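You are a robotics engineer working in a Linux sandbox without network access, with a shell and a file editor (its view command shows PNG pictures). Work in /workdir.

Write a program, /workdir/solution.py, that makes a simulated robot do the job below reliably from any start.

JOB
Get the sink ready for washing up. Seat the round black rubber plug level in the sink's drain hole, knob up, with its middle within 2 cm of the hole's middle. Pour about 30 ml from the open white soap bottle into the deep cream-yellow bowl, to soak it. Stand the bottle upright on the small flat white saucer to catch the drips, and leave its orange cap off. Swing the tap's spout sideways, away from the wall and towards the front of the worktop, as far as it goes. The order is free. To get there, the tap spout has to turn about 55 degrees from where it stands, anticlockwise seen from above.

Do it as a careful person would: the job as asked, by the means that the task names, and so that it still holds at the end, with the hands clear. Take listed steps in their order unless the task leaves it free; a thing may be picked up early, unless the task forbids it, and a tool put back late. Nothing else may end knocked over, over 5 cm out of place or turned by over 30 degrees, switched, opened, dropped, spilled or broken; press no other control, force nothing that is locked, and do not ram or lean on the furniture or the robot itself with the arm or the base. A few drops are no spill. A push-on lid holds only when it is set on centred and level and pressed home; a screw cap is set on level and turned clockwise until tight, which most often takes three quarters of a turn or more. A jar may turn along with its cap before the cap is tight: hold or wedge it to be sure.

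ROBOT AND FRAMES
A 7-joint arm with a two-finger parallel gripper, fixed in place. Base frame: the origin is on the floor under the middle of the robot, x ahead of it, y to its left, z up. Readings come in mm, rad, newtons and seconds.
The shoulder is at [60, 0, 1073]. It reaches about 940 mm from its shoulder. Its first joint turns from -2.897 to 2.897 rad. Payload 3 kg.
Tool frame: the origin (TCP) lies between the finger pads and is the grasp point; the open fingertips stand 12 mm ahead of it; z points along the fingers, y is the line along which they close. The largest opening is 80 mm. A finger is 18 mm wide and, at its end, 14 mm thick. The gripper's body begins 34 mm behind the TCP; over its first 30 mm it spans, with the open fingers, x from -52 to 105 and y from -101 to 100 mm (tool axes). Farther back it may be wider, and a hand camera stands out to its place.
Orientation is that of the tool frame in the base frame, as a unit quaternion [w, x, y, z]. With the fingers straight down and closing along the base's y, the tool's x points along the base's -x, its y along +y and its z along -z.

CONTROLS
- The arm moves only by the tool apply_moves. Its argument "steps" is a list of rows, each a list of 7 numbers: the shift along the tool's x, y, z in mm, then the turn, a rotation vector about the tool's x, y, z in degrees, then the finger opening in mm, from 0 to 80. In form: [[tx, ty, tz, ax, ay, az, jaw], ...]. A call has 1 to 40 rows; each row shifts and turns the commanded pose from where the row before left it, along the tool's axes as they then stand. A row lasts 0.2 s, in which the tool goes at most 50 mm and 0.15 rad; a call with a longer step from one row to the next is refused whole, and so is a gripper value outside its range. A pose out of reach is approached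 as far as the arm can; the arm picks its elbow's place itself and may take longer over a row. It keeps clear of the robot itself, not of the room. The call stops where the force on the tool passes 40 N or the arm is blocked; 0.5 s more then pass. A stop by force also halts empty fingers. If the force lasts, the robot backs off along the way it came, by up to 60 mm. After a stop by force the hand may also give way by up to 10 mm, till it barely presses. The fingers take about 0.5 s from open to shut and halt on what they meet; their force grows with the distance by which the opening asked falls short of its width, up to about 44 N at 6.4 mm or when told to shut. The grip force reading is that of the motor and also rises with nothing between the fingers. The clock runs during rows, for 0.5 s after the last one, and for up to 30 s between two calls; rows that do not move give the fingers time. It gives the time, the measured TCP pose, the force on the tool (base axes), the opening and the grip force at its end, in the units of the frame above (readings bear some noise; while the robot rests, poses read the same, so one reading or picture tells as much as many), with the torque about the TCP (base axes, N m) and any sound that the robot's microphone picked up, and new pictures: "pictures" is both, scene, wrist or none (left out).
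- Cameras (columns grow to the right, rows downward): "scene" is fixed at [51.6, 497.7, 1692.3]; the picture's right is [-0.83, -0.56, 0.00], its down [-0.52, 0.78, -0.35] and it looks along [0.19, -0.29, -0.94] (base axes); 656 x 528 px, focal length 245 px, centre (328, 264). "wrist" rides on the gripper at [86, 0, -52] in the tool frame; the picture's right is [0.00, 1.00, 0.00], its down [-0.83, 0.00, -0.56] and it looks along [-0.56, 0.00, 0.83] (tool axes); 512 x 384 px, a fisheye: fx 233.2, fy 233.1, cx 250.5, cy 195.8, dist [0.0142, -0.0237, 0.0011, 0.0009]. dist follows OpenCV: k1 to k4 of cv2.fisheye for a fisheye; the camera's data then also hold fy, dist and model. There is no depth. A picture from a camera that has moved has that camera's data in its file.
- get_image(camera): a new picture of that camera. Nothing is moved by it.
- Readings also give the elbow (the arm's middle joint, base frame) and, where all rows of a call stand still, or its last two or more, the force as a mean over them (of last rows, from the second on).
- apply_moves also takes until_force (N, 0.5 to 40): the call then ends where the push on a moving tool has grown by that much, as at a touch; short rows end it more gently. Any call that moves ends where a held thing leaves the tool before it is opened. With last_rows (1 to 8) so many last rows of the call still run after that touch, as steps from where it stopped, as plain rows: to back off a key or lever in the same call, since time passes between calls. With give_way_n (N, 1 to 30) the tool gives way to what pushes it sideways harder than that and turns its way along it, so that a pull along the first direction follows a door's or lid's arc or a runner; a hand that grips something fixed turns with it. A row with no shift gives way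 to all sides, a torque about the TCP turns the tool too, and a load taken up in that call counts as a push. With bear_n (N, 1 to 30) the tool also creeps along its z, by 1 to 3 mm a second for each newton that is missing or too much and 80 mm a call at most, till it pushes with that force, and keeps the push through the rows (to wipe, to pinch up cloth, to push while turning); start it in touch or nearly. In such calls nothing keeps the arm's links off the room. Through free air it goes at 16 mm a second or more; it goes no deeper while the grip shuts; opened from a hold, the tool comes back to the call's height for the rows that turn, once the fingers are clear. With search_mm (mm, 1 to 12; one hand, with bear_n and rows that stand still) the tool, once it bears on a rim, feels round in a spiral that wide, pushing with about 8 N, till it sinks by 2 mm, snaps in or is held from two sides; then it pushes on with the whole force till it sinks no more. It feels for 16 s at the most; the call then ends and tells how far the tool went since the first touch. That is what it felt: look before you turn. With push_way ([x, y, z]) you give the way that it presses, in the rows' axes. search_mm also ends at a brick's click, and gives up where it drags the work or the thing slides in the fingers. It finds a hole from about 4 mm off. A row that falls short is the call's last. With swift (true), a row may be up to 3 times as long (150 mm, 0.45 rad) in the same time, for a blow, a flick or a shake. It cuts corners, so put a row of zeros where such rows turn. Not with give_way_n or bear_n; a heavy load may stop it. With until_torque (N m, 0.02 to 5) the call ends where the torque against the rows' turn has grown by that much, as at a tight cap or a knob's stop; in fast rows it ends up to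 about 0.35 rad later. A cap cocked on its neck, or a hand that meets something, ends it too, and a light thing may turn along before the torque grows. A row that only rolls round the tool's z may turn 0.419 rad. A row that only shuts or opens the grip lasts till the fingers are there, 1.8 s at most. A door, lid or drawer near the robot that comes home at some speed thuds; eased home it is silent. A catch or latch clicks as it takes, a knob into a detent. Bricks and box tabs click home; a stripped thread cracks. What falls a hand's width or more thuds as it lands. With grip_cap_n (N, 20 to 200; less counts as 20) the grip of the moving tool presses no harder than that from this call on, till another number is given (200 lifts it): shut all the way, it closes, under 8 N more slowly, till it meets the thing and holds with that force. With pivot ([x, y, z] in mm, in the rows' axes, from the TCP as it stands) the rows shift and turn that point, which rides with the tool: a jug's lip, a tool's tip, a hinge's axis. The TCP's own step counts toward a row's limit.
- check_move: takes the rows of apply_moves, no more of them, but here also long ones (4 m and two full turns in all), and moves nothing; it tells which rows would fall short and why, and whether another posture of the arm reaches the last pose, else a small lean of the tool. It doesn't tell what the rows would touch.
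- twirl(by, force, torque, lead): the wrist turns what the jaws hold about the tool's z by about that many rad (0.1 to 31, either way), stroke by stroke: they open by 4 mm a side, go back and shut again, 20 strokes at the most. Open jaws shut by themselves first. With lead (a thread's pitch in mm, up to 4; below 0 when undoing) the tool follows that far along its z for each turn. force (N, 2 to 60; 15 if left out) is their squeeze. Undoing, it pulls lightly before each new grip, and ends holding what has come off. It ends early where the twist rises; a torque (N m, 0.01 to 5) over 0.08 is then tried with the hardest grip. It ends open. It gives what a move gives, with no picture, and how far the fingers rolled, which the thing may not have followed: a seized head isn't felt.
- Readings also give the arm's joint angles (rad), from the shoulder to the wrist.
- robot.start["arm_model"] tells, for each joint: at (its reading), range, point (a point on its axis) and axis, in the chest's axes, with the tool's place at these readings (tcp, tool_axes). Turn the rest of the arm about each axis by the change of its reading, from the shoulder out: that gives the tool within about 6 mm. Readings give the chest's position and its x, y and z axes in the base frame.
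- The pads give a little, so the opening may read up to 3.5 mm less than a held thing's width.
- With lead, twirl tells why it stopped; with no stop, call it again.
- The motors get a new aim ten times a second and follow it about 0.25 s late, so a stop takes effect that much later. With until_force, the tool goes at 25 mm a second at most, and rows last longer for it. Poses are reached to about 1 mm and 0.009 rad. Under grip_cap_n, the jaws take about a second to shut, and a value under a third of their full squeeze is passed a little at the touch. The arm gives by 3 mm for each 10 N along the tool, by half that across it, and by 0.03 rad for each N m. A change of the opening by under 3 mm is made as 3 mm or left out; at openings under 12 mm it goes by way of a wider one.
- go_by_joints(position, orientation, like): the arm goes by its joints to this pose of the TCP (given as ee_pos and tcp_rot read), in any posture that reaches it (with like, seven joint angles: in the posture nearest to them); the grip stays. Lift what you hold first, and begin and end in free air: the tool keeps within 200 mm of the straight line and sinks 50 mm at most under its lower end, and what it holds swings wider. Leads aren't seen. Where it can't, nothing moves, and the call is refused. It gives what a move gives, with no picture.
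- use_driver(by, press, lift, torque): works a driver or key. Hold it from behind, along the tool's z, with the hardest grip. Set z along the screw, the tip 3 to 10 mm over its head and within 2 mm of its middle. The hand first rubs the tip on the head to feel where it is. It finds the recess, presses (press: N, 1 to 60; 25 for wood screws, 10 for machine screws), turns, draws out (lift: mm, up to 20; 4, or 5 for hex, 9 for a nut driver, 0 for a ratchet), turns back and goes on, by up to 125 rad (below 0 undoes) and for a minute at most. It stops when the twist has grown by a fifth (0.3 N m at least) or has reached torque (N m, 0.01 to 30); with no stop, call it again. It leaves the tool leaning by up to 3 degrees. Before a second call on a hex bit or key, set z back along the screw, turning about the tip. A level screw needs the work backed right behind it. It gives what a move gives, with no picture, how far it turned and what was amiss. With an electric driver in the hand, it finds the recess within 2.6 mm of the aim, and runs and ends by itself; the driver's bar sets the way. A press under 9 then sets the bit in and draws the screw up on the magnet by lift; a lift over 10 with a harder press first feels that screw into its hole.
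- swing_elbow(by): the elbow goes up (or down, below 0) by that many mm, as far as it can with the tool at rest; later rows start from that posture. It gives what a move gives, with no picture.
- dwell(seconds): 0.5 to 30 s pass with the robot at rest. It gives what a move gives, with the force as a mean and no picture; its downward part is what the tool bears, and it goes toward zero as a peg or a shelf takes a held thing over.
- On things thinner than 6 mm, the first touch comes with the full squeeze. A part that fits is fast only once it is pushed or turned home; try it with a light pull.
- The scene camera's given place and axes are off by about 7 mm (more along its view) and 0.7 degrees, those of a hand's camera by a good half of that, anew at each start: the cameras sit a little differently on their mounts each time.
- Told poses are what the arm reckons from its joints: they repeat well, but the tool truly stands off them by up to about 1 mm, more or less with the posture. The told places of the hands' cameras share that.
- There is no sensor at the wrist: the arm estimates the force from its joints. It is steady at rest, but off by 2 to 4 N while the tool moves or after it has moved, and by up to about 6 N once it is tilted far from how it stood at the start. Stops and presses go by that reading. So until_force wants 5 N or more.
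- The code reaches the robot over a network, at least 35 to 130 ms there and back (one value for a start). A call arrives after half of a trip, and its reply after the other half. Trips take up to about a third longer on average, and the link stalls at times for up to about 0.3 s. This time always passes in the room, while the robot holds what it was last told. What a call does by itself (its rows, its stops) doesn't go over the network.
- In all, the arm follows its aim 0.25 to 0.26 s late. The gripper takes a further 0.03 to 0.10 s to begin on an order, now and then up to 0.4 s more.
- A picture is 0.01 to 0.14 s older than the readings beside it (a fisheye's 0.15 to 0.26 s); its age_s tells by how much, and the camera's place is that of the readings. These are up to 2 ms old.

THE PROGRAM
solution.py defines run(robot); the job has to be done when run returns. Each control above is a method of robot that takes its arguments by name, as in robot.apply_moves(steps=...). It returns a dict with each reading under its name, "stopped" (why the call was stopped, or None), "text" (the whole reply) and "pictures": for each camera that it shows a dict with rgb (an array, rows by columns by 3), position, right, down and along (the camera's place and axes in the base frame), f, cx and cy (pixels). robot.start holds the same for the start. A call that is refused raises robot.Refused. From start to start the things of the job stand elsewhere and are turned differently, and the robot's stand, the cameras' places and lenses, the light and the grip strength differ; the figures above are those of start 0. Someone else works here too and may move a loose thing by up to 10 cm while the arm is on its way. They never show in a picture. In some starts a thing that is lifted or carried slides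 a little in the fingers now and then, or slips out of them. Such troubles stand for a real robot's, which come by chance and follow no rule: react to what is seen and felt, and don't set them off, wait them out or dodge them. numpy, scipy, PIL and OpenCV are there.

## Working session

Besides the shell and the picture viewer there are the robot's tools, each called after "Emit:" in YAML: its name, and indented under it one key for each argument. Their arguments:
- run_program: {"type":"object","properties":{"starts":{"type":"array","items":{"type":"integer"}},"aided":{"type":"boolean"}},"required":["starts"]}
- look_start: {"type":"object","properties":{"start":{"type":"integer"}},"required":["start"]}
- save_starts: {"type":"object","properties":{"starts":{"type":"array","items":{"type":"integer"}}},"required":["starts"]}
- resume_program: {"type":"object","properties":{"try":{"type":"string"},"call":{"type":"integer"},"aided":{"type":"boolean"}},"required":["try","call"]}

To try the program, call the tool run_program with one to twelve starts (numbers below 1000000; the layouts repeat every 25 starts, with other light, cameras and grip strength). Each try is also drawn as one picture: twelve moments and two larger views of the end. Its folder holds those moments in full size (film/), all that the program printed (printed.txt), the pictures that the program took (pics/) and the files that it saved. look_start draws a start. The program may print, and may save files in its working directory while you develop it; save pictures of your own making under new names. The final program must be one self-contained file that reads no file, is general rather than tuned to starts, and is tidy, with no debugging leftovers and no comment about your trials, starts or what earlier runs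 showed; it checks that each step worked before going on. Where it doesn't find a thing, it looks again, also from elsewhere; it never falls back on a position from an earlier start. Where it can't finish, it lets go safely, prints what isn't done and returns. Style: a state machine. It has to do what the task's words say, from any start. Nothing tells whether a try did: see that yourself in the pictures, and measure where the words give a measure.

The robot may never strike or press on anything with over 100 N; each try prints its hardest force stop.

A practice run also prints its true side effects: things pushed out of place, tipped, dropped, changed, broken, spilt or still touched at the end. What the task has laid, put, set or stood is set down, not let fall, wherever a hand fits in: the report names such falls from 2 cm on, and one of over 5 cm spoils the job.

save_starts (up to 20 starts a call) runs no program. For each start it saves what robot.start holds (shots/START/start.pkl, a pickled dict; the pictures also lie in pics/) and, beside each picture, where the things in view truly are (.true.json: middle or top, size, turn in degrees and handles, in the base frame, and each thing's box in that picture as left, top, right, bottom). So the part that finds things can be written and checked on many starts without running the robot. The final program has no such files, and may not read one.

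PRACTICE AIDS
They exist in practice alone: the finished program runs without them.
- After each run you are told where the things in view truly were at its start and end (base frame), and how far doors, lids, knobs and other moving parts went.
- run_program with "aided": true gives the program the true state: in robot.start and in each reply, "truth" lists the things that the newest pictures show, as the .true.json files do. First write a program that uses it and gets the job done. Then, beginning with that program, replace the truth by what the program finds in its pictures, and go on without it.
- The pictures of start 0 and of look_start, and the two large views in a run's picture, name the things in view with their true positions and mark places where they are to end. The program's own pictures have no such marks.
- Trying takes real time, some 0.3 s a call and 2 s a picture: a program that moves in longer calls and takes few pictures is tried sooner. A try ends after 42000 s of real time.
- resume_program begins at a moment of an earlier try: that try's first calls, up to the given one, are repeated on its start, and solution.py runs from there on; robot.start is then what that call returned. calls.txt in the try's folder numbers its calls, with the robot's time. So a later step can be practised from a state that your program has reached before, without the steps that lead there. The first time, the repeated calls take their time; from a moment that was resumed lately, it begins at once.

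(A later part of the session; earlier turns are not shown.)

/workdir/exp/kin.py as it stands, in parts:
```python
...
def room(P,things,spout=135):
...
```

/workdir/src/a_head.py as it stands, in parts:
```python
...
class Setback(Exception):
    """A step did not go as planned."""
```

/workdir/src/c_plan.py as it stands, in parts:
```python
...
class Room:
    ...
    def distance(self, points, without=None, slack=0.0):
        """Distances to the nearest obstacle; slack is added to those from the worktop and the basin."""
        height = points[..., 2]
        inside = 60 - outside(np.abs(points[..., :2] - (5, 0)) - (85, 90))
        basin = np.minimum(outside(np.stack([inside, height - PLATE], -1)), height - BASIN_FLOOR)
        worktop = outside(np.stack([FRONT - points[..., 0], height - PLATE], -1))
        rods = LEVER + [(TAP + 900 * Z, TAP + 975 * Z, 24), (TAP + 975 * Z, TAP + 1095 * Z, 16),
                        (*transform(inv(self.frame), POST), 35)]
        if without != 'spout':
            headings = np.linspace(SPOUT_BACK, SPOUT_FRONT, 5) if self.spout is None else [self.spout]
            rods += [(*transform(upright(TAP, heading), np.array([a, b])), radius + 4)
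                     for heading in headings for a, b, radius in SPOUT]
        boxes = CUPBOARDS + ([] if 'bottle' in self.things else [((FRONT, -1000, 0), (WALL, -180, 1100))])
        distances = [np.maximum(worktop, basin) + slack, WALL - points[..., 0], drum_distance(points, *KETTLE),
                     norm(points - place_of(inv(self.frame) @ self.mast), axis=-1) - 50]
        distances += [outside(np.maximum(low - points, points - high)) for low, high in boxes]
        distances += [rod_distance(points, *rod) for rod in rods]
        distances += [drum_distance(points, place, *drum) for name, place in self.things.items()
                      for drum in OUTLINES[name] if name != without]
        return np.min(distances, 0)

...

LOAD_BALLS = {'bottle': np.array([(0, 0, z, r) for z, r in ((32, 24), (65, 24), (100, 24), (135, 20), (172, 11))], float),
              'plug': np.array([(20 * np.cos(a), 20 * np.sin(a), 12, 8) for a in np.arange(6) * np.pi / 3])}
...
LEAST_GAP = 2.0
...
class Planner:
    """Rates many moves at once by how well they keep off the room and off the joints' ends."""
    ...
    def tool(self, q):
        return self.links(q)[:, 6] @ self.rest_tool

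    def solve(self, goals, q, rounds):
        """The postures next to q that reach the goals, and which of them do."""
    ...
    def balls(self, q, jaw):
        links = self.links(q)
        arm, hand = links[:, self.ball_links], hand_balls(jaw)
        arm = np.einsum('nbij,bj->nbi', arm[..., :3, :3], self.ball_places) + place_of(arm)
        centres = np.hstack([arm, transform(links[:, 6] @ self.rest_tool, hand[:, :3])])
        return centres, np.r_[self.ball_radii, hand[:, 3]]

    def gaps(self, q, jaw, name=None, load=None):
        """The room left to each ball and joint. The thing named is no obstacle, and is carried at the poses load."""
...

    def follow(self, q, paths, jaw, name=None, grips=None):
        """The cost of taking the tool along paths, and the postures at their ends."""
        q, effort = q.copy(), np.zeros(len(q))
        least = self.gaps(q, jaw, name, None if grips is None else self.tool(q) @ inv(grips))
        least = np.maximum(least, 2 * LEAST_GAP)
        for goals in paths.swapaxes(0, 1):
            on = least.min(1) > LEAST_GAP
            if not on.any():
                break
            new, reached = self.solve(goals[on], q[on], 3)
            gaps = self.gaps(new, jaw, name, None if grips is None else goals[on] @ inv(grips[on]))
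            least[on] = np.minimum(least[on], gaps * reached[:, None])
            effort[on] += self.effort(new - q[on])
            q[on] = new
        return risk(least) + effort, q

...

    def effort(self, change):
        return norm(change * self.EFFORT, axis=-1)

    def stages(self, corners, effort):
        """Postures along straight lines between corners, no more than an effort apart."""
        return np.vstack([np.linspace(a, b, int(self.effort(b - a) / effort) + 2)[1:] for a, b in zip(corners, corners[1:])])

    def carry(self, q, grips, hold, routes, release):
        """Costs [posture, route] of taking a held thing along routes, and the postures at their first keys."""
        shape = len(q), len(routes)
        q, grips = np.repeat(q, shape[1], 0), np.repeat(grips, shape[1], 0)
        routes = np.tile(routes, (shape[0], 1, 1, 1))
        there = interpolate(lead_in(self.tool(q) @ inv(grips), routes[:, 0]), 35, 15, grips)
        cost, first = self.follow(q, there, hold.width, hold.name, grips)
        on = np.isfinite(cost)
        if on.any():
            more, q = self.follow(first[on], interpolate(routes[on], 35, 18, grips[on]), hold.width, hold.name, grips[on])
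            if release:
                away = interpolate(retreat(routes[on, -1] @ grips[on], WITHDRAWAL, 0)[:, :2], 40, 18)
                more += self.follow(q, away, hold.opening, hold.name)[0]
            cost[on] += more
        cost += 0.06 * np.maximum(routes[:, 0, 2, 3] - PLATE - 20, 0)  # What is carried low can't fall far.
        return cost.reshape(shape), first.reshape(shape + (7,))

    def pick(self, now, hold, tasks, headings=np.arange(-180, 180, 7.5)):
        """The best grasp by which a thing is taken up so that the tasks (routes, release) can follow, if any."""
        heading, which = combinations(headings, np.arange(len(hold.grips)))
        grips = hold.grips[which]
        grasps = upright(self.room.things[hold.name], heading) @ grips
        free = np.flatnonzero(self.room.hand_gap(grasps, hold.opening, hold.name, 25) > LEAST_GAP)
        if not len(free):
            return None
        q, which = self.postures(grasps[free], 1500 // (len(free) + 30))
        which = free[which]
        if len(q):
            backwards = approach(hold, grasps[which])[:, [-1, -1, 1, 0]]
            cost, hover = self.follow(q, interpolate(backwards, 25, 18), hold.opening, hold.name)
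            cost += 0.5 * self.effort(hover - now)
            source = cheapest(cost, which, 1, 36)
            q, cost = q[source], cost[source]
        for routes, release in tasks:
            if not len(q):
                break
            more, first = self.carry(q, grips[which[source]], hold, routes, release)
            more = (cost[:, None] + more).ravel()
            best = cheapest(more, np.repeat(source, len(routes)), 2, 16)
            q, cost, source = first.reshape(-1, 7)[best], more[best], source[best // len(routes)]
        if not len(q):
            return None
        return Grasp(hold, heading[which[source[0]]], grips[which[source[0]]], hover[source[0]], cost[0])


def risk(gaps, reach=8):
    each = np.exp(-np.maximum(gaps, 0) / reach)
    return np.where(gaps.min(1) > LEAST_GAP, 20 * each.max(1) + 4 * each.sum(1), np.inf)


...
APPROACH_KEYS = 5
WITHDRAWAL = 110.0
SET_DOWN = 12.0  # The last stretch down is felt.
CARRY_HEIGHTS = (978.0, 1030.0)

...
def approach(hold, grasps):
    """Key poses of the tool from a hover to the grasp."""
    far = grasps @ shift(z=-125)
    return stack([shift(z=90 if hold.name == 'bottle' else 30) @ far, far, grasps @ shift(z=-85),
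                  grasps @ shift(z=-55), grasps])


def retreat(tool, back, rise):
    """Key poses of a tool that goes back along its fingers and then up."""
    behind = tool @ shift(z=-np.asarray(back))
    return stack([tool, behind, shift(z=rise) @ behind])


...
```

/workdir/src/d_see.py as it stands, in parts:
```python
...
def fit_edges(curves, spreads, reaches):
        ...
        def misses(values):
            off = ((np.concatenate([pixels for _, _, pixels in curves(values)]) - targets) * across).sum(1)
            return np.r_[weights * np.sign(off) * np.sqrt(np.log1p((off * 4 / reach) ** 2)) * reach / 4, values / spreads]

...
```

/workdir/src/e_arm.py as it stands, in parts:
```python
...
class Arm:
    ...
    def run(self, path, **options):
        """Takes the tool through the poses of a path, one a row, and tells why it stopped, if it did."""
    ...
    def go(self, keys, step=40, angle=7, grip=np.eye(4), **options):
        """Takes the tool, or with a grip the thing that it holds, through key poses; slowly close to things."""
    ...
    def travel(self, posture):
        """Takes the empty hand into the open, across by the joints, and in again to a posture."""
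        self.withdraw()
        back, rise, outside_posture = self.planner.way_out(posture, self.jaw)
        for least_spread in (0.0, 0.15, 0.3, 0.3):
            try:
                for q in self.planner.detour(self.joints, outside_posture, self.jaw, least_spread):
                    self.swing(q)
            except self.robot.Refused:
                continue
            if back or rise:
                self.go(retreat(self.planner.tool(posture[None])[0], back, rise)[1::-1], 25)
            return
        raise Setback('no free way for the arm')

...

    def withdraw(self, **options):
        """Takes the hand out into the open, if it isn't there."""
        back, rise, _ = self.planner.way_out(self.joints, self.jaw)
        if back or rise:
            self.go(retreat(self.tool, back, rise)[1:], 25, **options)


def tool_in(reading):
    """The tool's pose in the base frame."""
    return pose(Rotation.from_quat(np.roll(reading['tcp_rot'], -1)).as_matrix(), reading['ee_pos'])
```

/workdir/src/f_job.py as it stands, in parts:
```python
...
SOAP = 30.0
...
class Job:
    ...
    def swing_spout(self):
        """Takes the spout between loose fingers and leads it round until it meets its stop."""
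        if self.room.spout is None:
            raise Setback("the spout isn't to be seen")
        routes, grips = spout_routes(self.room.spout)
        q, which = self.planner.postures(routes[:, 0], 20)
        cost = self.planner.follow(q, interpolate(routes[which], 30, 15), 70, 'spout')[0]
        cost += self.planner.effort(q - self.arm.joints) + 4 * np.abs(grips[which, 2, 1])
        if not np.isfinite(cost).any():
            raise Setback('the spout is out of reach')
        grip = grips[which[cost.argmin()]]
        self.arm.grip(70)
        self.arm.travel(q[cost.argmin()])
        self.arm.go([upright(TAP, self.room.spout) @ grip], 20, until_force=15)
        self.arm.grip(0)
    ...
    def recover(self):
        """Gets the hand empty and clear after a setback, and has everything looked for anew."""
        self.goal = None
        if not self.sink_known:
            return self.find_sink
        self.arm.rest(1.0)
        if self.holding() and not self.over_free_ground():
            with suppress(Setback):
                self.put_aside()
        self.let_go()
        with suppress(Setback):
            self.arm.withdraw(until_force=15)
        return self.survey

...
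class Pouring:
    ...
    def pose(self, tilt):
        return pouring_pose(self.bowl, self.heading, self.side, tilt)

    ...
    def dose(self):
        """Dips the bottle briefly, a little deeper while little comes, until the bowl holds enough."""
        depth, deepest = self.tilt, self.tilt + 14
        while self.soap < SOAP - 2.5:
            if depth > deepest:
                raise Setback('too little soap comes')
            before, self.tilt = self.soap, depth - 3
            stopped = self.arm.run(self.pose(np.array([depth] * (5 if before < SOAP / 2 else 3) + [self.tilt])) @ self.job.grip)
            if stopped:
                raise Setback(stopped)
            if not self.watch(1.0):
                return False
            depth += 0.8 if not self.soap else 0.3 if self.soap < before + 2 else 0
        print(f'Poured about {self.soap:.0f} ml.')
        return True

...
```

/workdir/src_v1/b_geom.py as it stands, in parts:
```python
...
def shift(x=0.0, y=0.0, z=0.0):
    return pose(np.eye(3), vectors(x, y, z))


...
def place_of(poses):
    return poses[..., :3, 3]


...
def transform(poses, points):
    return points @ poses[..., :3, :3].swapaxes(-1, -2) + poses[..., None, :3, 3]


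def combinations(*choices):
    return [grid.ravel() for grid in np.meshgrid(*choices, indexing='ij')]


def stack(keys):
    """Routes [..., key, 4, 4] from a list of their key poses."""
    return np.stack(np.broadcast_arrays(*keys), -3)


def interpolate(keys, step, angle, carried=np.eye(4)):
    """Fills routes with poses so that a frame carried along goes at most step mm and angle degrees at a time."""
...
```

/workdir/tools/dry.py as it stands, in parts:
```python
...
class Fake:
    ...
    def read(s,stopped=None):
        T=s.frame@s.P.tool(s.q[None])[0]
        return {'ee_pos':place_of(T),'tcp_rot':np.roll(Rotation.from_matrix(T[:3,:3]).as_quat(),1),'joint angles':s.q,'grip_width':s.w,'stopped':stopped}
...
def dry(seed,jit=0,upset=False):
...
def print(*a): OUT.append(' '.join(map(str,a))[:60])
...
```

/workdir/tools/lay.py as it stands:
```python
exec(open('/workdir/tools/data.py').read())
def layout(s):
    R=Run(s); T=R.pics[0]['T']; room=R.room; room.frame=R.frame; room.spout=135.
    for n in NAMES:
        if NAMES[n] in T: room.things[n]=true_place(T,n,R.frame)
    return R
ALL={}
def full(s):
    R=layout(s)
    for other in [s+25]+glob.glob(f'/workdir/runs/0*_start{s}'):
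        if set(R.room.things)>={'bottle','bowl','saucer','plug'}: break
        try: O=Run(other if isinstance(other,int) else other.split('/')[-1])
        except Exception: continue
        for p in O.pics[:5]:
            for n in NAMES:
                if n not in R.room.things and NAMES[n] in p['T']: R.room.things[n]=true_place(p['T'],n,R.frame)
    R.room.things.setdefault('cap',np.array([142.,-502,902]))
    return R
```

```bash
cd /workdir && cat tools/dry.py && cat tools/b.sh && cat exp/dev.py && cat /tmp/t.py
```

```text
"""dry run of the state machine with a kinematic robot and true places: python tools/dry.py starts... [jitter=N] [upset]"""
exec(open('/workdir/tools/lay.py').read()); exec(compile(open('/workdir/src/f_job.py').read(),'f_job','exec'))
class Fake:
    class Refused(Exception): pass
    def __init__(s,R):
        s.start=R.start; s.P=R.planner; s.frame=R.frame; s.q=np.array(R.start['joint angles']); s.w=80; s.t=0; s.least={}; s.tag=''
    def read(s,stopped=None):
        T=s.frame@s.P.tool(s.q[None])[0]
        return {'ee_pos':place_of(T),'tcp_rot':np.roll(Rotation.from_matrix(T[:3,:3]).as_quat(),1),'joint angles':s.q,'grip_width':s.w,'stopped':stopped}
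    def note(s,qs,kind):
        j=s.job; g=j.planner.gaps(np.array(qs),s.w,'spout' if s.tag=='swing_spout' else j.name if s.tag!='survey' else None)[:,:-7].min()
        if j.sink_known and 'bottle' in j.things and g<s.least.get(kind,(99,))[0]: s.least[kind]=(round(g),s.tag)
    def apply_moves(s,steps,until_force=None):
        T=s.P.tool(s.q[None])[0]; qs=[]; stop=None; j=s.job
        for r in steps:
            T=T@pose(rotation_by(np.radians(r[3:6])),r[:3]); s.q=s.P.solve(T[None],s.q[None],6)[0][0]; qs.append(s.q); s.t+=.2
            assert norm(r[:3])<=50 and np.radians(norm(r[3:6]))<=.15,r
            s.w=r[6] if r[6] else 22 if s.tag=='swing_spout' else j.plan.hold.width
            if until_force==7 and j.grip is not None:
                f=place_of(T@inv(j.grip)); g=763 if f[1]>-150 else 908 if f[1]<-600 else 902
                if f[2]<g+(25 if j.plan.hold is BY_RIM else 0): stop='touch'; break
            if until_force==12 and s.tag=='swing_spout' and np.degrees(np.arctan2(T[1,3]-TAP[1],T[0,3]-TAP[0]))%360>191: stop='touch'; break
        s.t+=.7; s.note(qs,'rows'); return s.read(stop)
    def go_by_joints(s,position,orientation,like):
        s.note(np.linspace(s.q,like,30),'joints'); s.q=np.array(like); s.t+=2; s.far=min(getattr(s,'far',0),s.P.tool(s.q[None])[0][0,3]); return s.read()
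    def dwell(s,seconds): s.t+=seconds; return s.read()
class V0:
    def hide(s,p): pass
def dry(seed,jit=0,upset=False):
    R=full(seed%25); true=dict(R.room.things); rng=np.random.default_rng(seed)
    if jit:
        n=['bottle','plug','bowl','saucer'][seed//25%4]
        for _ in range(200):
            a=rng.uniform(0,6.3); p=true[n]+rng.uniform(40,100)*vectors(np.cos(a),np.sin(a),0)
            if R.room.distance(p+10*Z,n,np.inf)>OUTLINES[n][0][0]+3 and p[0]>FRONT+OUTLINES[n][0][0] and p[1]<-205: true[n]=p; break
    if upset=='basin': true['plug']=vectors(*rng.uniform(-90,90,2),749)
    robot=Fake(R); job=robot.job=Job(robot); job.room.frame=R.frame; job.sink_known=True; log=[]; state={'u':2 if upset else 0}
    job.find_sink=lambda:job.survey; job.arm.look=lambda *a,**k:V0(); job.refind=lambda *a:True; job.check_grip=lambda:V0(); job.saucer_gone=lambda:False; job.look_past=lambda *a,**k:V0()
    def find(name,views):
        if name=='spout': job.room.spout=job.room.spout or 135.
        else: job.things.setdefault(name,true[name])
        if name=='plug': job.upset=state['u']>0; job.knob_heading=None if state['u']==2 else rng.uniform(0,360); state['u']-=1
        return True
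    job.find=find
    for n in 'survey plan_grasp close_in grasp move_clear pour stand_bottle seat_plug swing_spout recover'.split():
        def w(f=getattr(job,n),n=n):
            robot.tag=n; r=f()
            if n=='plan_grasp': log.append('%s %.0f'%([k for k,v in globals().items() if v is job.plan.hold][0][3:],job.plan.cost))
            return r
        w.__name__=n; setattr(job,n,w)
    t=time.process_time(); job.run(); _p(seed,*log,'|',robot.least,'far %d t %d cpu %d'%(robot.far,robot.t,time.process_time()-t),'|',*OUT[:4]); OUT.clear()
OUT=[]; _p=print
def print(*a): OUT.append(' '.join(map(str,a))[:60])
held_grip=lambda n,v,g,s:(g,1); plug_in_drain=lambda v:upright((0,0,763.)); search=lambda *a:(np.zeros(3),1)
Pouring.prime=lambda s:s.tip(50) or s.tip(90) or True; Pouring.dose=lambda s:True
A=sys.argv[1:]
for s in A:
    if s.isdigit(): dry(int(s),'jitter' in A,'basin' if 'basin' in A else 'upset' in A)
#!/bin/sh
cd /workdir; python - "$@" <<'P'
import sys
parts=[open('src/%s.py'%f).read().strip('\n') for f in ('a_head','b_geom','c_plan','d_see','e_arm','f_job')]+[open(f).read().strip('\n') for f in sys.argv[1:]]
open('solution.py','w').write('\n\n\n'.join(parts)+'\n')
P
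python -m py_compile solution.py

# ======== development wrapper
import pickle, traceback, time as _time
NAMES={'bottle':'dish soap bottle','bowl':'yellow cereal bowl','saucer':'saucer','plug':'sink plug','cap':'lid'}
np.set_printoptions(precision=1,suppress=True,linewidth=220)
LOG=open('log.txt','w',buffering=1); _print=print
def log(*a): _print(*a,file=LOG)
def print(*a): log('PRINT',*a); _print(*[str(x)[:110] for x in a])
class Spy:
    def __init__(s,robot):
        s.robot=robot; s.start=robot.start; s.Refused=robot.Refused; s.T={}; s.pics=[]; s.tag='start'; s.job=None; s.n=0; s.calls=0; s.true=None; s.note(robot.start,'start')
    def K(s): return s.job.room.frame if s.job else np.eye(4)
    def note(s,r,what):
        for x in r.get('truth') or []: s.T[x['name']]=x
        if s.true is None and 'kitchen sink bowl' in s.T:
            k=s.T['kitchen sink bowl']; s.true=upright([*k['top'][:2],0],k['yaw']+180)
        if 'ee_pos' in r: s.last=r
        r0=s.last; t=inv(s.K())@tool_in(r0)
        if what[:5] not in('dwell',) or r.get('stopped'): log(s.calls,s.tag,what,'t',r0['time'],'p',place_of(t),'z',(t[:3,2]*100).round().astype(int),'F',s.K()[:3,:3].T@r0['force'],'w',r0['grip_width'],r0['gripper_force'],('q %s'%np.degrees(r0['joint angles']).round().astype(int)) if what[:5]=='go_by' else '','pic%d'%s.n if r.get('pictures') else '','STOP '+r['stopped'] if r.get('stopped') else '')
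        for c,p in (r.get('pictures') or {}).items():
            d={k:v for k,v in p.items() if k!='rgb'}; d.update(cam=c,n=s.n,tag=s.tag,tool=tool_in(r0),q=r0['joint angles'],width=r0['grip_width'],time=r0['time'],T=dict(s.T),seen=[x['name'] for x in r.get('truth') or []])
            if s.job: d.update(grip=s.job.grip,name=s.job.name,things={k:v.copy() for k,v in s.job.things.items()})
            s.pics.append(d)
        if r.get('pictures'): s.n+=1
    def __getattr__(s,name):
        def call(**kw):
            try: r=getattr(s.robot,name)(**kw)
            except s.Refused as e: log('REFUSED',name,e); raise
            s.calls+=1; s.note(r,name[:5]+str(len(kw.get('steps',[])))); return r
        return call
    def place(s,name):
        if NAMES.get(name) not in s.T: return None
        x=s.T[NAMES[name]]; return transform(inv(s.K()),np.array([[*x['centre'][:2],x['foot_top_z'][0]]]))[0]
SPY=None
def wrap_state(name):
    f=getattr(Job,name)
    def g(self):
        SPY.tag=name; log('STATE',name,self.goal,*([{k:v.round().astype(int).tolist() for k,v in self.things.items()},self.room.spout] if name=='plan_grasp' else [])); t=_time.process_time()
        try: return f(self)
        finally:
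            log('CPU',name,round(_time.process_time()-t,1))
            if name=='plan_grasp' and self.plan: log('PLAN',[k for k,v in globals().items() if v is self.plan.hold][0],self.plan.heading,round(self.plan.cost,1),self.plan.grip[:3,2],'roll',self.plan.grip[1,1].round())
            if name in('survey','find_sink') and SPY.true is not None: e=inv(SPY.true)@self.room.frame; log('FRAME err',place_of(e),round(heading_of(e),2),place_of(self.room.mounts['wrist']))
    g.__name__=name; setattr(Job,name,g)
for _n in 'find_sink survey choose plan_grasp close_in grasp move_clear pour stand_bottle follow_saucer seat_plug swing_spout recover'.split(): wrap_state(_n)
def wrap_fn(name,fmt):
    f=globals()[name]
    def g(*a,**k):
        r=f(*a,**k); log('  ',name,*fmt(r,*a)); return r
    globals()[name]=g
wrap_fn('search',lambda r,name,views,*a:(name,len(views),r[0],'%.2f'%r[1],'true',SPY.place(name.split()[-1])))
wrap_fn('held_grip',lambda r,name,view,grip,spans:(name,place_of(grip@inv(r[0])),'piv %.1f'%np.degrees(rotvec_of(grip@inv(r[0]))[1]),'%.2f'%r[1]))
wrap_fn('plug_in_drain',lambda r,v:(*([None] if r is None else [place_of(r),'tilt %.1f'%np.degrees(np.arccos(min(1,r[2,2])))]),'true',SPY.place('plug'),SPY.T.get('sink plug',{}).get('tilt')))
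wrap_fn('spout_heading',lambda r,v:(r[0],'%.2f'%r[1]))
wrap_fn('soap_in_bowl',lambda r,v,b:('%.1f'%r,b))
wrap_fn('neck_warmth',lambda r,v,b,s:('%.2f'%r,'tilt %.1f'%np.degrees(np.arccos(b[2,2]))))
wrap_fn('settle_sink',lambda r,*a:('%.2f'%r,))
wrap_fn('sink_guess',lambda r,*a:('%.2f'%r[1],))
_lower=Job.lower
def lower(self,over):
    h=_lower(self,over); log('TOUCH',self.name,round(h,1),'true',SPY.place(self.name)); after_lower(self); return h
Job.lower=lower
def after_lower(job): pass
def before(job): pass
def after(job): pass
def run(robot):
    global SPY
    SPY=Spy(robot); job=None
    try:
        job=SPY.job=Job(SPY); before(job); job.run(); after(job)
    except Exception: log(traceback.format_exc()); _print(traceback.format_exc()[-400:])
    pickle.dump(dict(pics=SPY.pics,frame=job.room.frame,mounts=job.room.mounts,start={k:v for k,v in robot.start.items() if k!='pictures'}),open('meta.pkl','wb'))
import sys; args=sys.argv[1:]; sys.argv=['x']
exec(open('/workdir/tools/dry.py').read())
_d=Planner.detour; N=[0]
def detour(self,q,goal,jaw,ls):
    try: return _d(self,q,goal,jaw,ls)
    except Setback:
        N[0]+=1
        if N[0]<3:
            for n,a in (('from',q),('to',goal)):
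                g=self.gaps(a[None],jaw)[0]; c,r=self.balls(a[None],jaw); k=g[:-7].argmin(); _p('  ',n,np.degrees(a).round(),place_of(self.tool(a[None]))[0],'gap',g[k].round(),k,c[0,k],'joint',g[-7:].min().round())
            g=self.gaps(np.linspace(q,goal,12),jaw)[:,:-7]; _p('   line',g.min(1).round(),g.argmin(1))
        raise
Planner.detour=detour
_w=Planner.way_out
def way_out(self,q,jaw):
    r=_w(self,q,jaw)
    if r[0]==110 and r[1]==200 and N[0]<3: _p('   long way out from',np.degrees(q).round(),place_of(self.tool(q[None]))[0],self.gaps(q[None],jaw)[0,:-7].min().round(),self.gaps(q[None],jaw)[0,-7:].min().round())
    return r
Planner.way_out=way_out
for s in args: N[0]=0; dry(int(s))
```

```bash
cd /workdir && export OMP_NUM_THREADS=1 OPENBLAS_NUM_THREADS=1 && cat tools/lay.py && cat > /tmp/s.py <<'E'
exec(open('/workdir/tools/lay.py').read())
for s in range(25):
    R=full(s); q=np.array(R.start['joint angles']); P=R.planner
    g=P.gaps(q[None],80)[0]; c,r=P.balls(q[None],80); k=g[:-7].argmin()
    cb=transform(R.frame,c[0])
    print(s,np.round(R.start['ee_pos']),'mast',np.round(place_of(R.room.mast)),'gap',g[k].round(),k,cb[k].round(),r[k],'K',c[0,k].round(),'tcpK',place_of(P.tool(q[None]))[0].round())
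E
python /tmp/s.py
```

```text
exec(open('/workdir/tools/data.py').read())
def layout(s):
    R=Run(s); T=R.pics[0]['T']; room=R.room; room.frame=R.frame; room.spout=135.
    for n in NAMES:
        if NAMES[n] in T: room.things[n]=true_place(T,n,R.frame)
    return R
ALL={}
def full(s):
    R=layout(s)
    for other in [s+25]+glob.glob(f'/workdir/runs/0*_start{s}'):
        if set(R.room.things)>={'bottle','bowl','saucer','plug'}: break
        try: O=Run(other if isinstance(other,int) else other.split('/')[-1])
        except Exception: continue
        for p in O.pics[:5]:
            for n in NAMES:
                if n not in R.room.things and NAMES[n] in p['T']: R.room.things[n]=true_place(p['T'],n,R.frame)
    R.room.things.setdefault('cap',np.array([142.,-502,902]))
    return R
0 [  46.  452. 1352.] mast [  52.  498. 1692.] gap -1.0 38 [  46.  452. 1607.] 48.0 K [-236.   15. 1607.] tcpK [-236.   15. 1352.]
1 [ 415.  244. 1307.] mast [  54.  500. 1693.] gap 48.0 38 [ 415.  244. 1562.] 48.0 K [-121. -393. 1562.] tcpK [-122. -393. 1307.]
2 [  86.  402. 1375.] mast [ 219.  500. 1692.] gap 74.0 10 [ -24.  201. 1547.] 35.0 K [-513. -163. 1547.] tcpK [-293. -100. 1376.]
3 [ 394.  168. 1376.] mast [ 402. -647. 1533.] gap 90.0 5 [ -21.   40. 1392.] 60.0 K [-659.  -82. 1392.] tcpK [-244.   46. 1377.]
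4 [ 372.  196. 1348.] mast [  54.  499. 1533.] gap 63.0 38 [ 372.  196. 1603.] 48.0 K [-136. -346. 1603.] tcpK [-136. -347. 1348.]
5 [ 263.  426. 1374.] mast [ 400. -493. 1696.] gap 24.0 34 [ 263.  502. 1480.] 14.0 K [ -48. -303. 1480.] tcpK [-101. -356. 1374.]
6 [ 300.  359. 1303.] mast [ 399.  496. 1533.] gap 72.0 37 [ 300.  358. 1523.] 48.0 K [-288.  -14. 1523.] tcpK [-288.  -14. 1303.]
7 [ 332. -354. 1378.] mast [  52. -648. 1692.] gap 111.0 2 [  15.   51. 1381.] 62.0 K [-764.  -75. 1381.] tcpK [-253. -138. 1378.]
8 [ 342.  207. 1371.] mast [ 224.  496. 1534.] gap 81.0 5 [ -51.   24. 1384.] 60.0 K [-707.  -19. 1384.] tcpK [-300. -166. 1370.]
9 [ 253. -460. 1332.] mast [ 401.  644. 1535.] gap 143.0 2 [  43.   34. 1387.] 62.0 K [-595.  -38. 1387.] tcpK [-385. -532. 1332.]
10 [ 336.  349. 1383.] mast [  55.  500. 1533.] gap 20.0 34 [ 336.  424. 1489.] 14.0 K [ -51. -309. 1489.] tcpK [-105. -362. 1383.]
11 [ 489.   37. 1289.] mast [ 223.  498. 1693.] gap 99.0 2 [ -55.   -4. 1367.] 62.0 K [-730. -136. 1367.] tcpK [-316. -491. 1290.]
12 [ 526.  -67. 1311.] mast [  53.  496. 1693.] gap 118.0 2 [ -12.    6. 1381.] 62.0 K [-591. -159. 1381.] tcpK [-263. -591. 1310.]
13 [ 435.  217. 1308.] mast [ 223.  497. 1533.] gap 105.0 37 [ 434.  216. 1529.] 48.0 K [-178. -376. 1529.] tcpK [-177. -376. 1309.]
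14 [ 398.  321. 1325.] mast [  55.  498. 1534.] gap 6.0 36 [ 398.  321. 1510.] 48.0 K [ -79. -226. 1510.] tcpK [ -79. -226. 1325.]
15 [ 246.  310. 1290.] mast [ 223.  498. 1533.] gap 92.0 38 [ 246.  310. 1545.] 48.0 K [-245.  -27. 1545.] tcpK [-244.  -27. 1290.]
16 [ 364. -322. 1307.] mast [ 401. -646. 1533.] gap 75.0 2 [ -41.   38. 1370.] 62.0 K [-679.  -34. 1370.] tcpK [-274. -394. 1307.]
17 [ 490.  224. 1336.] mast [ 402.  497. 1533.] gap 25.0 38 [ 490.  224. 1591.] 48.0 K [ -98. -248. 1591.] tcpK [ -98. -248. 1336.]
18 [ 508.   88. 1309.] mast [  55.  501. 1533.] gap 102.0 37 [ 508.   88. 1530.] 48.0 K [-167. -569. 1530.] tcpK [-166. -569. 1310.]
19 [ 350.  335. 1384.] mast [  53.  500. 1693.] gap 19.0 34 [ 351.  410. 1489.] 14.0 K [ -50. -430. 1489.] tcpK [-104. -483. 1384.]
20 [ 368.   65. 1341.] mast [ 222.  498. 1692.] gap 39.0 5 [ -73.   60. 1370.] 60.0 K [-698. -178. 1370.] tcpK [-382. -487. 1341.]
21 [ 220.  364. 1300.] mast [ 223. -494. 1695.] gap 102.0 37 [ 220.  363. 1520.] 48.0 K [-175. -171. 1520.] tcpK [-175. -171. 1300.]
22 [ 469.  211. 1299.] mast [  55.  500. 1533.] gap 34.0 38 [ 469.  210. 1554.] 48.0 K [-107. -456. 1554.] tcpK [-107. -456. 1299.]
23 [ 379.  -71. 1374.] mast [  54.  497. 1693.] gap 70.0 2 [-113.    0. 1338.] 62.0 K [-667.  -92. 1338.] tcpK [-371. -490. 1374.]
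24 [ 284.  308. 1387.] mast [  54.  500. 1533.] gap 73.0 29 [ 284.  390. 1464.] 24.0 K [-111. -197. 1464.] tcpK [-169. -255. 1388.]
```

```bash
cd /workdir && python - <<'E'
import re
p='src/c_plan.py'; s=open(p).read()
a=s.index('    def follow(self'); b=s.index('    def effort(self')
s=s[:a]+'''    def follow(self, q, paths, jaw, name=None, grips=None, lenient=True):
        """The cost of taking the tool along paths, and the postures at their ends.

        If lenient, a ball or joint that is short of room at the start may stay so, but not get shorter of it.
        """
        q, effort = q.copy(), np.zeros(len(q))
        least = self.gaps(q, jaw, name, None if grips is None else self.tool(q) @ inv(grips))
        lacking = np.maximum(2 * LEAST_GAP - least, 0) * lenient
        least += lacking
        for goals in paths.swapaxes(0, 1):
            on = least.min(1) > LEAST_GAP
            if not on.any():
                break
            new, reached = self.solve(goals[on], q[on], 3)
            gaps = self.gaps(new, jaw, name, None if grips is None else goals[on] @ inv(grips[on]))
            least[on] = np.minimum(least[on], (gaps + lacking[on]) * reached[:, None])
            lacking[on] = np.clip(2 * LEAST_GAP - gaps, 0, lacking[on])
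            effort[on] += self.effort(new - q[on])
            q[on] = new
        return risk(least) + effort, q

    def way_out(self, q, jaw, backwards=False):
        """The retreat that leads from a posture into the open, going well back if asked; and the posture there."""
        ways = back, rise, out = np.array(combinations([0, 55, WITHDRAWAL], [0, 60, 120, 200, 280], [0, 100]))
        routes = retreat(self.tool(q[None])[0], *ways)
        cost, ends = self.follow(np.tile(q, (len(back), 1)), interpolate(routes, 25, 18), jaw)
        cost += 0.5 * np.maximum(50 - self.gaps(ends, jaw)[:, :-7].min(1), 0)
        cost += 0.06 * np.maximum(OPEN_HEIGHT - routes[:, -1, 2, 3], 0)
        cost += 0.006 * (back + rise + out) - 0.06 * backwards * back
        return ways[:, cost.argmin()], ends[cost.argmin()]

    def detour(self, q, goal, jaw, least_spread):
        """Postures that lead from q to goal, by a short way through one posture in between that keeps well clear."""
        ends = np.array([q, goal])
        end_centres, end_gaps = self.balls(ends, jaw)[0], self.gaps(ends, jaw)[:, :-7]

        def clear(postures, clearance):
            centres, radii = self.balls(postures, jaw)
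            near_ends = np.minimum(0.8 * end_gaps, end_gaps - 3) + 0.1 * norm(centres[:, None] - end_centres, axis=-1)
            return (self.room.distance(centres) - radii > np.minimum(near_ends.min(1), clearance)).all(1)

        spread = np.linspace(least_spread, 0.7, 600)[:, None] * self.random.normal(size=(600, 7))
        vias = np.clip(ends.mean(0) + spread, self.low + 0.1, self.high - 0.1)
        vias = vias[np.argsort(self.effort(vias - q) + self.effort(goal - vias))]
        for clearance in (60, 40, 25):
            for via in vias[clear(vias, clearance)][:100]:
                if all(clear(self.stages([q, via, goal], step), clearance).all() for step in (0.05, 0.006)):
                    return self.stages(ends if np.allclose(via, ends.mean(0)) else [q, via, goal], 0.2)
        raise Setback('no free way for the arm')

'''+s[b:]
s=s.replace('''        return np.vstack([np.linspace(a, b, int(self.effort(b - a) / effort) + 2)[1:] for a, b in zip(corners, corners[1:])])''','''        return np.vstack([np.linspace(a, b, int(self.effort(b - a) / effort) + 2)[1:]
                          for a, b in zip(corners, corners[1:])])''')
s=s.replace('''            more, q = self.follow(first[on], interpolate(routes[on], 35, 18, grips[on]), hold.width, hold.name, grips[on])
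            if release:
                away = interpolate(retreat(routes[on, -1] @ grips[on], WITHDRAWAL, 0)[:, :2], 40, 18)
                more += self.follow(q, away, hold.opening, hold.name)[0]
''','''            along = interpolate(routes[on], 35, 18, grips[on])
            more, q = self.follow(first[on], along, hold.width, hold.name, grips[on])
            if release:
                away = interpolate(retreat(along[:, -1], WITHDRAWAL, 0, 0)[:, :2], 40, 18)
                more += self.follow(q, away, hold.opening, hold.name, lenient=False)[0]
''')
s=s.replace('''            backwards = approach(hold, grasps[which])[:, [-1, -1, 1, 0]]
            cost, hover = self.follow(q, interpolate(backwards, 25, 18), hold.opening, hold.name)
''','''            backwards = interpolate(approach(hold, grasps[which])[:, [-1, 1, 0]], 25, 18)
            cost, hover = self.follow(q, backwards, hold.opening, hold.name, lenient=False)
''')
s=s.replace('''def retreat(tool, back, rise):
    """Key poses of a tool that goes back along its fingers and then up."""
    behind = tool @ shift(z=-np.asarray(back))
    return stack([tool, behind, shift(z=rise) @ behind])''','''def retreat(tool, back, rise, out):
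    """Key poses of a tool that goes back along its fingers, and then up and away from the wall."""
    behind = tool @ shift(z=-back)
    return stack([tool, behind, shift(x=-out, z=rise) @ behind])''')
s=s.replace('''WITHDRAWAL = 110.0
''','''WITHDRAWAL = 110.0
OPEN_HEIGHT = 1170.0  # Above all that stands by the sink.
''')
s=s.replace("self.mast), axis=-1) - 50]","self.mast), axis=-1) - 40]")
s=s.replace('''LOAD_BALLS = {'bottle': np.array([(0, 0, z, r) for z, r in ((32, 24), (65, 24), (100, 24), (135, 20), (172, 11))], float),''','''LOAD_BALLS = {'bottle': np.array([(0, 0, 32, 24), (0, 0, 65, 24), (0, 0, 100, 24), (0, 0, 135, 20), (0, 0, 172, 11.0)]),''')
open(p,'w').write(s)
p='src/e_arm.py'; s=open(p).read()
s=s.replace('''        back, rise, outside_posture = self.planner.way_out(posture, self.jaw)''','''        way, outside_posture = self.planner.way_out(posture, self.jaw)''')
s=s.replace('''            if back or rise:
                self.go(retreat(self.planner.tool(posture[None])[0], back, rise)[1::-1], 25)''','''            if way.any():
                self.go(retreat(self.planner.tool(posture[None])[0], *way)[1::-1], 25)''')
a=s.index('    def withdraw'); b=s.index('def tool_in')
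s=s[:a]+'''    def withdraw(self, warily=False):
        """Takes the hand out into the open, if it isn't there; warily if it may be round something."""
        way = self.planner.way_out(self.joints, self.jaw, warily)[0]
        if way.any():
            self.go(retreat(self.tool, *way)[1:], 25, until_force=15 if warily else None)


'''+s[b:]
open(p,'w').write(s)
p='src/f_job.py'; s=open(p).read()
s=s.replace("self.arm.withdraw(until_force=15)","self.arm.withdraw(warily=True)")
s=s.replace("70, 'spout')[0]","70, 'spout', lenient=False)[0]")
s=s.replace('''            stopped = self.arm.run(self.pose(np.array([depth] * (5 if before < SOAP / 2 else 3) + [self.tilt])) @ self.job.grip)
''','''            dip = np.array([depth] * (5 if before < SOAP / 2 else 3) + [self.tilt])
            stopped = self.arm.run(self.pose(dip) @ self.job.grip)
''')
open(p,'w').write(s)
p='src/d_see.py'; s=open(p).read()
s=s.replace('''            return np.r_[weights * np.sign(off) * np.sqrt(np.log1p((off * 4 / reach) ** 2)) * reach / 4, values / spreads]''','''            softened = np.sign(off) * np.sqrt(np.log1p((off * 4 / reach) ** 2)) * reach / 4
            return np.r_[weights * softened, values / spreads]''')
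open(p,'w').write(s)
E
awk 'length>120{print FILENAME": "FNR}' src/*.py
export OMP_NUM_THREADS=1 OPENBLAS_NUM_THREADS=1
(python tools/dry.py $(seq 0 2 24) > /tmp/d0.txt 2>&1 &  python tools/dry.py $(seq 1 2 24) > /tmp/d1.txt 2>&1; wait); sort -n /tmp/d0.txt /tmp/d1.txt | sed "s/'//g"
```

```text
0 BODY 14 KNOB 24 | {joints: (51, survey), rows: (15, seat_plug)} far -170 t 150 cpu 14 | All done.
1 BODY 14 KNOB 12 | {joints: (51, survey), rows: (15, seat_plug)} far -209 t 150 cpu 13 | All done.
2 BODY 14 KNOB_ASLANT 8 KNOB 7 | {joints: (51, survey), rows: (20, close_in)} far -170 t 166 cpu 22 | All done.
3 BODY 14 KNOB 7 | {joints: (51, survey), rows: (22, seat_plug)} far -170 t 140 cpu 14 | All done.
4 NECK 16 BODY 14 KNOB 9 | {rows: (22, seat_plug), joints: (51, survey)} far -170 t 158 cpu 20 | All done.
5 BODY 14 KNOB 7 | {joints: (42, close_in), rows: (22, seat_plug)} far -170 t 138 cpu 14 | All done.
6 BODY 14 KNOB 15 | {joints: (51, survey), rows: (20, grasp)} far -169 t 137 cpu 10 | All done.
7 BODY 14 KNOB 12 | {joints: (51, survey), rows: (19, seat_plug)} far -200 t 130 cpu 12 | All done.
8 BODY 14 KNOB_ASLANT 26 KNOB 10 | {joints: (49, swing_spout), rows: (11, move_clear)} far -170 t 168 cpu 16 | All done.
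9 BODY 14 KNOB 14 | {joints: (31, swing_spout), rows: (19, seat_plug)} far -265 t 156 cpu 17 | swing_spout: no free way for the arm All done.
10 BODY 14 KNOB 12 | {joints: (41, close_in), rows: (15, seat_plug)} far -200 t 152 cpu 15 | All done.
11 BODY 14 KNOB 7 | {joints: (51, survey), rows: (21, seat_plug)} far -183 t 127 cpu 14 | All done.
12 BODY 14 KNOB 25 | {joints: (44, close_in), rows: (9, seat_plug)} far -170 t 135 cpu 11 | All done.
13 NECK 19 BODY 14 KNOB 15 | {rows: (19, close_in), joints: (51, survey)} far -170 t 161 cpu 31 | All done.
14 BODY 14 KNOB 8 | {joints: (51, survey), rows: (22, seat_plug)} far -170 t 132 cpu 15 | All done.
15 BODY 14 KNOB 8 | {joints: (51, survey), rows: (19, seat_plug)} far -170 t 134 cpu 14 | All done.
16 BODY 14 KNOB 7 | {joints: (50, close_in), rows: (22, seat_plug)} far -200 t 126 cpu 13 | All done.
17 BODY 14 KNOB 12 | {joints: (41, close_in), rows: (15, seat_plug)} far -186 t 147 cpu 15 | All done.
18 BODY 14 KNOB 12 | {joints: (51, close_in), rows: (15, seat_plug)} far -169 t 153 cpu 16 | All done.
19 BODY 14 KNOB 10 | {joints: (51, survey), rows: (16, seat_plug)} far -170 t 143 cpu 15 | All done.
20 NECK 11 BODY 14 KNOB 7 | {rows: (22, seat_plug), joints: (51, survey)} far -227 t 164 cpu 18 | All done.
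21 BODY 14 KNOB 12 | {joints: (57, close_in), rows: (15, seat_plug)} far -201 t 144 cpu 14 | All done.
22 BODY 14 KNOB 21 | {joints: (51, survey), rows: (9, seat_plug)} far -170 t 141 cpu 12 | All done.
23 BODY 14 KNOB 7 | {joints: (51, survey), rows: (22, seat_plug)} far -214 t 131 cpu 14 | All done.
24 BODY 14 KNOB 12 | {joints: (41, close_in), rows: (15, seat_plug)} far -178 t 137 cpu 14 | All done.
```

```bash
cd /workdir && export OMP_NUM_THREADS=1 OPENBLAS_NUM_THREADS=1 && python - <<'E'
s=open('/tmp/t.py').read()
a=s.index('_w=Planner.way_out'); b=s.index('for s in args')
s=s[:a]+s[b:]
s=s.replace("for s in args: N[0]=0; dry(int(s))","for s in args:\n    if s.isdigit(): N[0]=0; dry(int(s),'jitter' in args,'basin' if 'basin' in args else 'upset' in args)")
open('/tmp/t.py','w').write(s)
E
python /tmp/t.py 9
```

```text
   from [ 19.   6. -16. 137.  35.  26. 108.] [-39.9 -39.9 940. ] gap 33.0 43 [   3.9    3.9 1036. ] joint 15.0
   to [ 26.   0. -18. 110. -29.  55.  67.] [  40.6  -41.6 1173.3] gap 51.0 49 [  71.1  -12.7 1171.5] joint 87.0
   line [ 33.  17. -10. -32. -12.   6.  11.  13.  28.  33.  35.  51.] [43 28 28 29 29 27 41 41 41 49 46 49]
9 BODY 14 KNOB 14 | {'joints': (31, 'swing_spout'), 'rows': (19, 'seat_plug')} far -265 t 156 cpu 17 | swing_spout: no free way for the arm All done.
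```

```bash
cd /workdir && export OMP_NUM_THREADS=1 OPENBLAS_NUM_THREADS=1 && cat > /tmp/s.py <<'E'
exec(open('/workdir/tools/lay.py').read())
R=full(9); P=R.planner; q=np.radians([19,6,-16,137,35,26,108.])
print(np.degrees(P.low).round(),np.degrees(P.high).round()); T=P.tool(q[None])[0]; print(T.round(2))
for way in [(0,60,0),(0,120,0),(55,0,0),(0,120,100),(0,200,100),(0,60,100)]:
    path=interpolate(retreat(T,*np.array(way,float))[None],25,18); qq=q[None]; out=[]
    for g in path[0]:
        qq,ok=P.solve(g[None],qq,3); gp=P.gaps(qq,44)[0]; out.append((int(ok[0]),int(gp.min()),int(gp.argmin())))
    print(way,out)
E
python /tmp/s.py
```

```text
[-164.  -99. -164.    6. -164.  -33. -209.] [164.  99. 164. 174. 164. 179. 119.]
[[  0.7   0.7   0.2 -38.9]
 [  0.7  -0.7   0.2 -40.1]
 [  0.3   0.   -0.9 938.6]
 [  0.    0.    0.    1. ]]
(0, 60, 0) [(1, 15, 58), (1, 9, 58), (1, 3, 58), (1, 0, 58)]
(0, 120, 0) [(1, 15, 58), (1, 8, 58), (1, 1, 58), (1, -3, 58), (0, -4, 58), (0, -4, 58)]
(55, 0, 0) [(1, 10, 58), (1, 6, 58), (1, 3, 58), (1, 3, 58)]
(0, 120, 100) [(1, 15, 58), (1, 9, 58), (1, 3, 58), (1, -2, 58), (0, -4, 58), (0, -4, 58), (0, -4, 58), (0, -4, 58)]
(0, 200, 100) [(1, 15, 58), (1, 8, 58), (1, 1, 58), (1, -4, 58), (0, -4, 58), (0, -4, 58), (0, -4, 58), (0, -4, 58), (0, -4, 58), (0, -4, 58)]
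(0, 60, 100) [(1, 15, 58), (1, 10, 58), (1, 5, 58), (1, 0, 58), (1, -4, 58), (0, -4, 58)]
```

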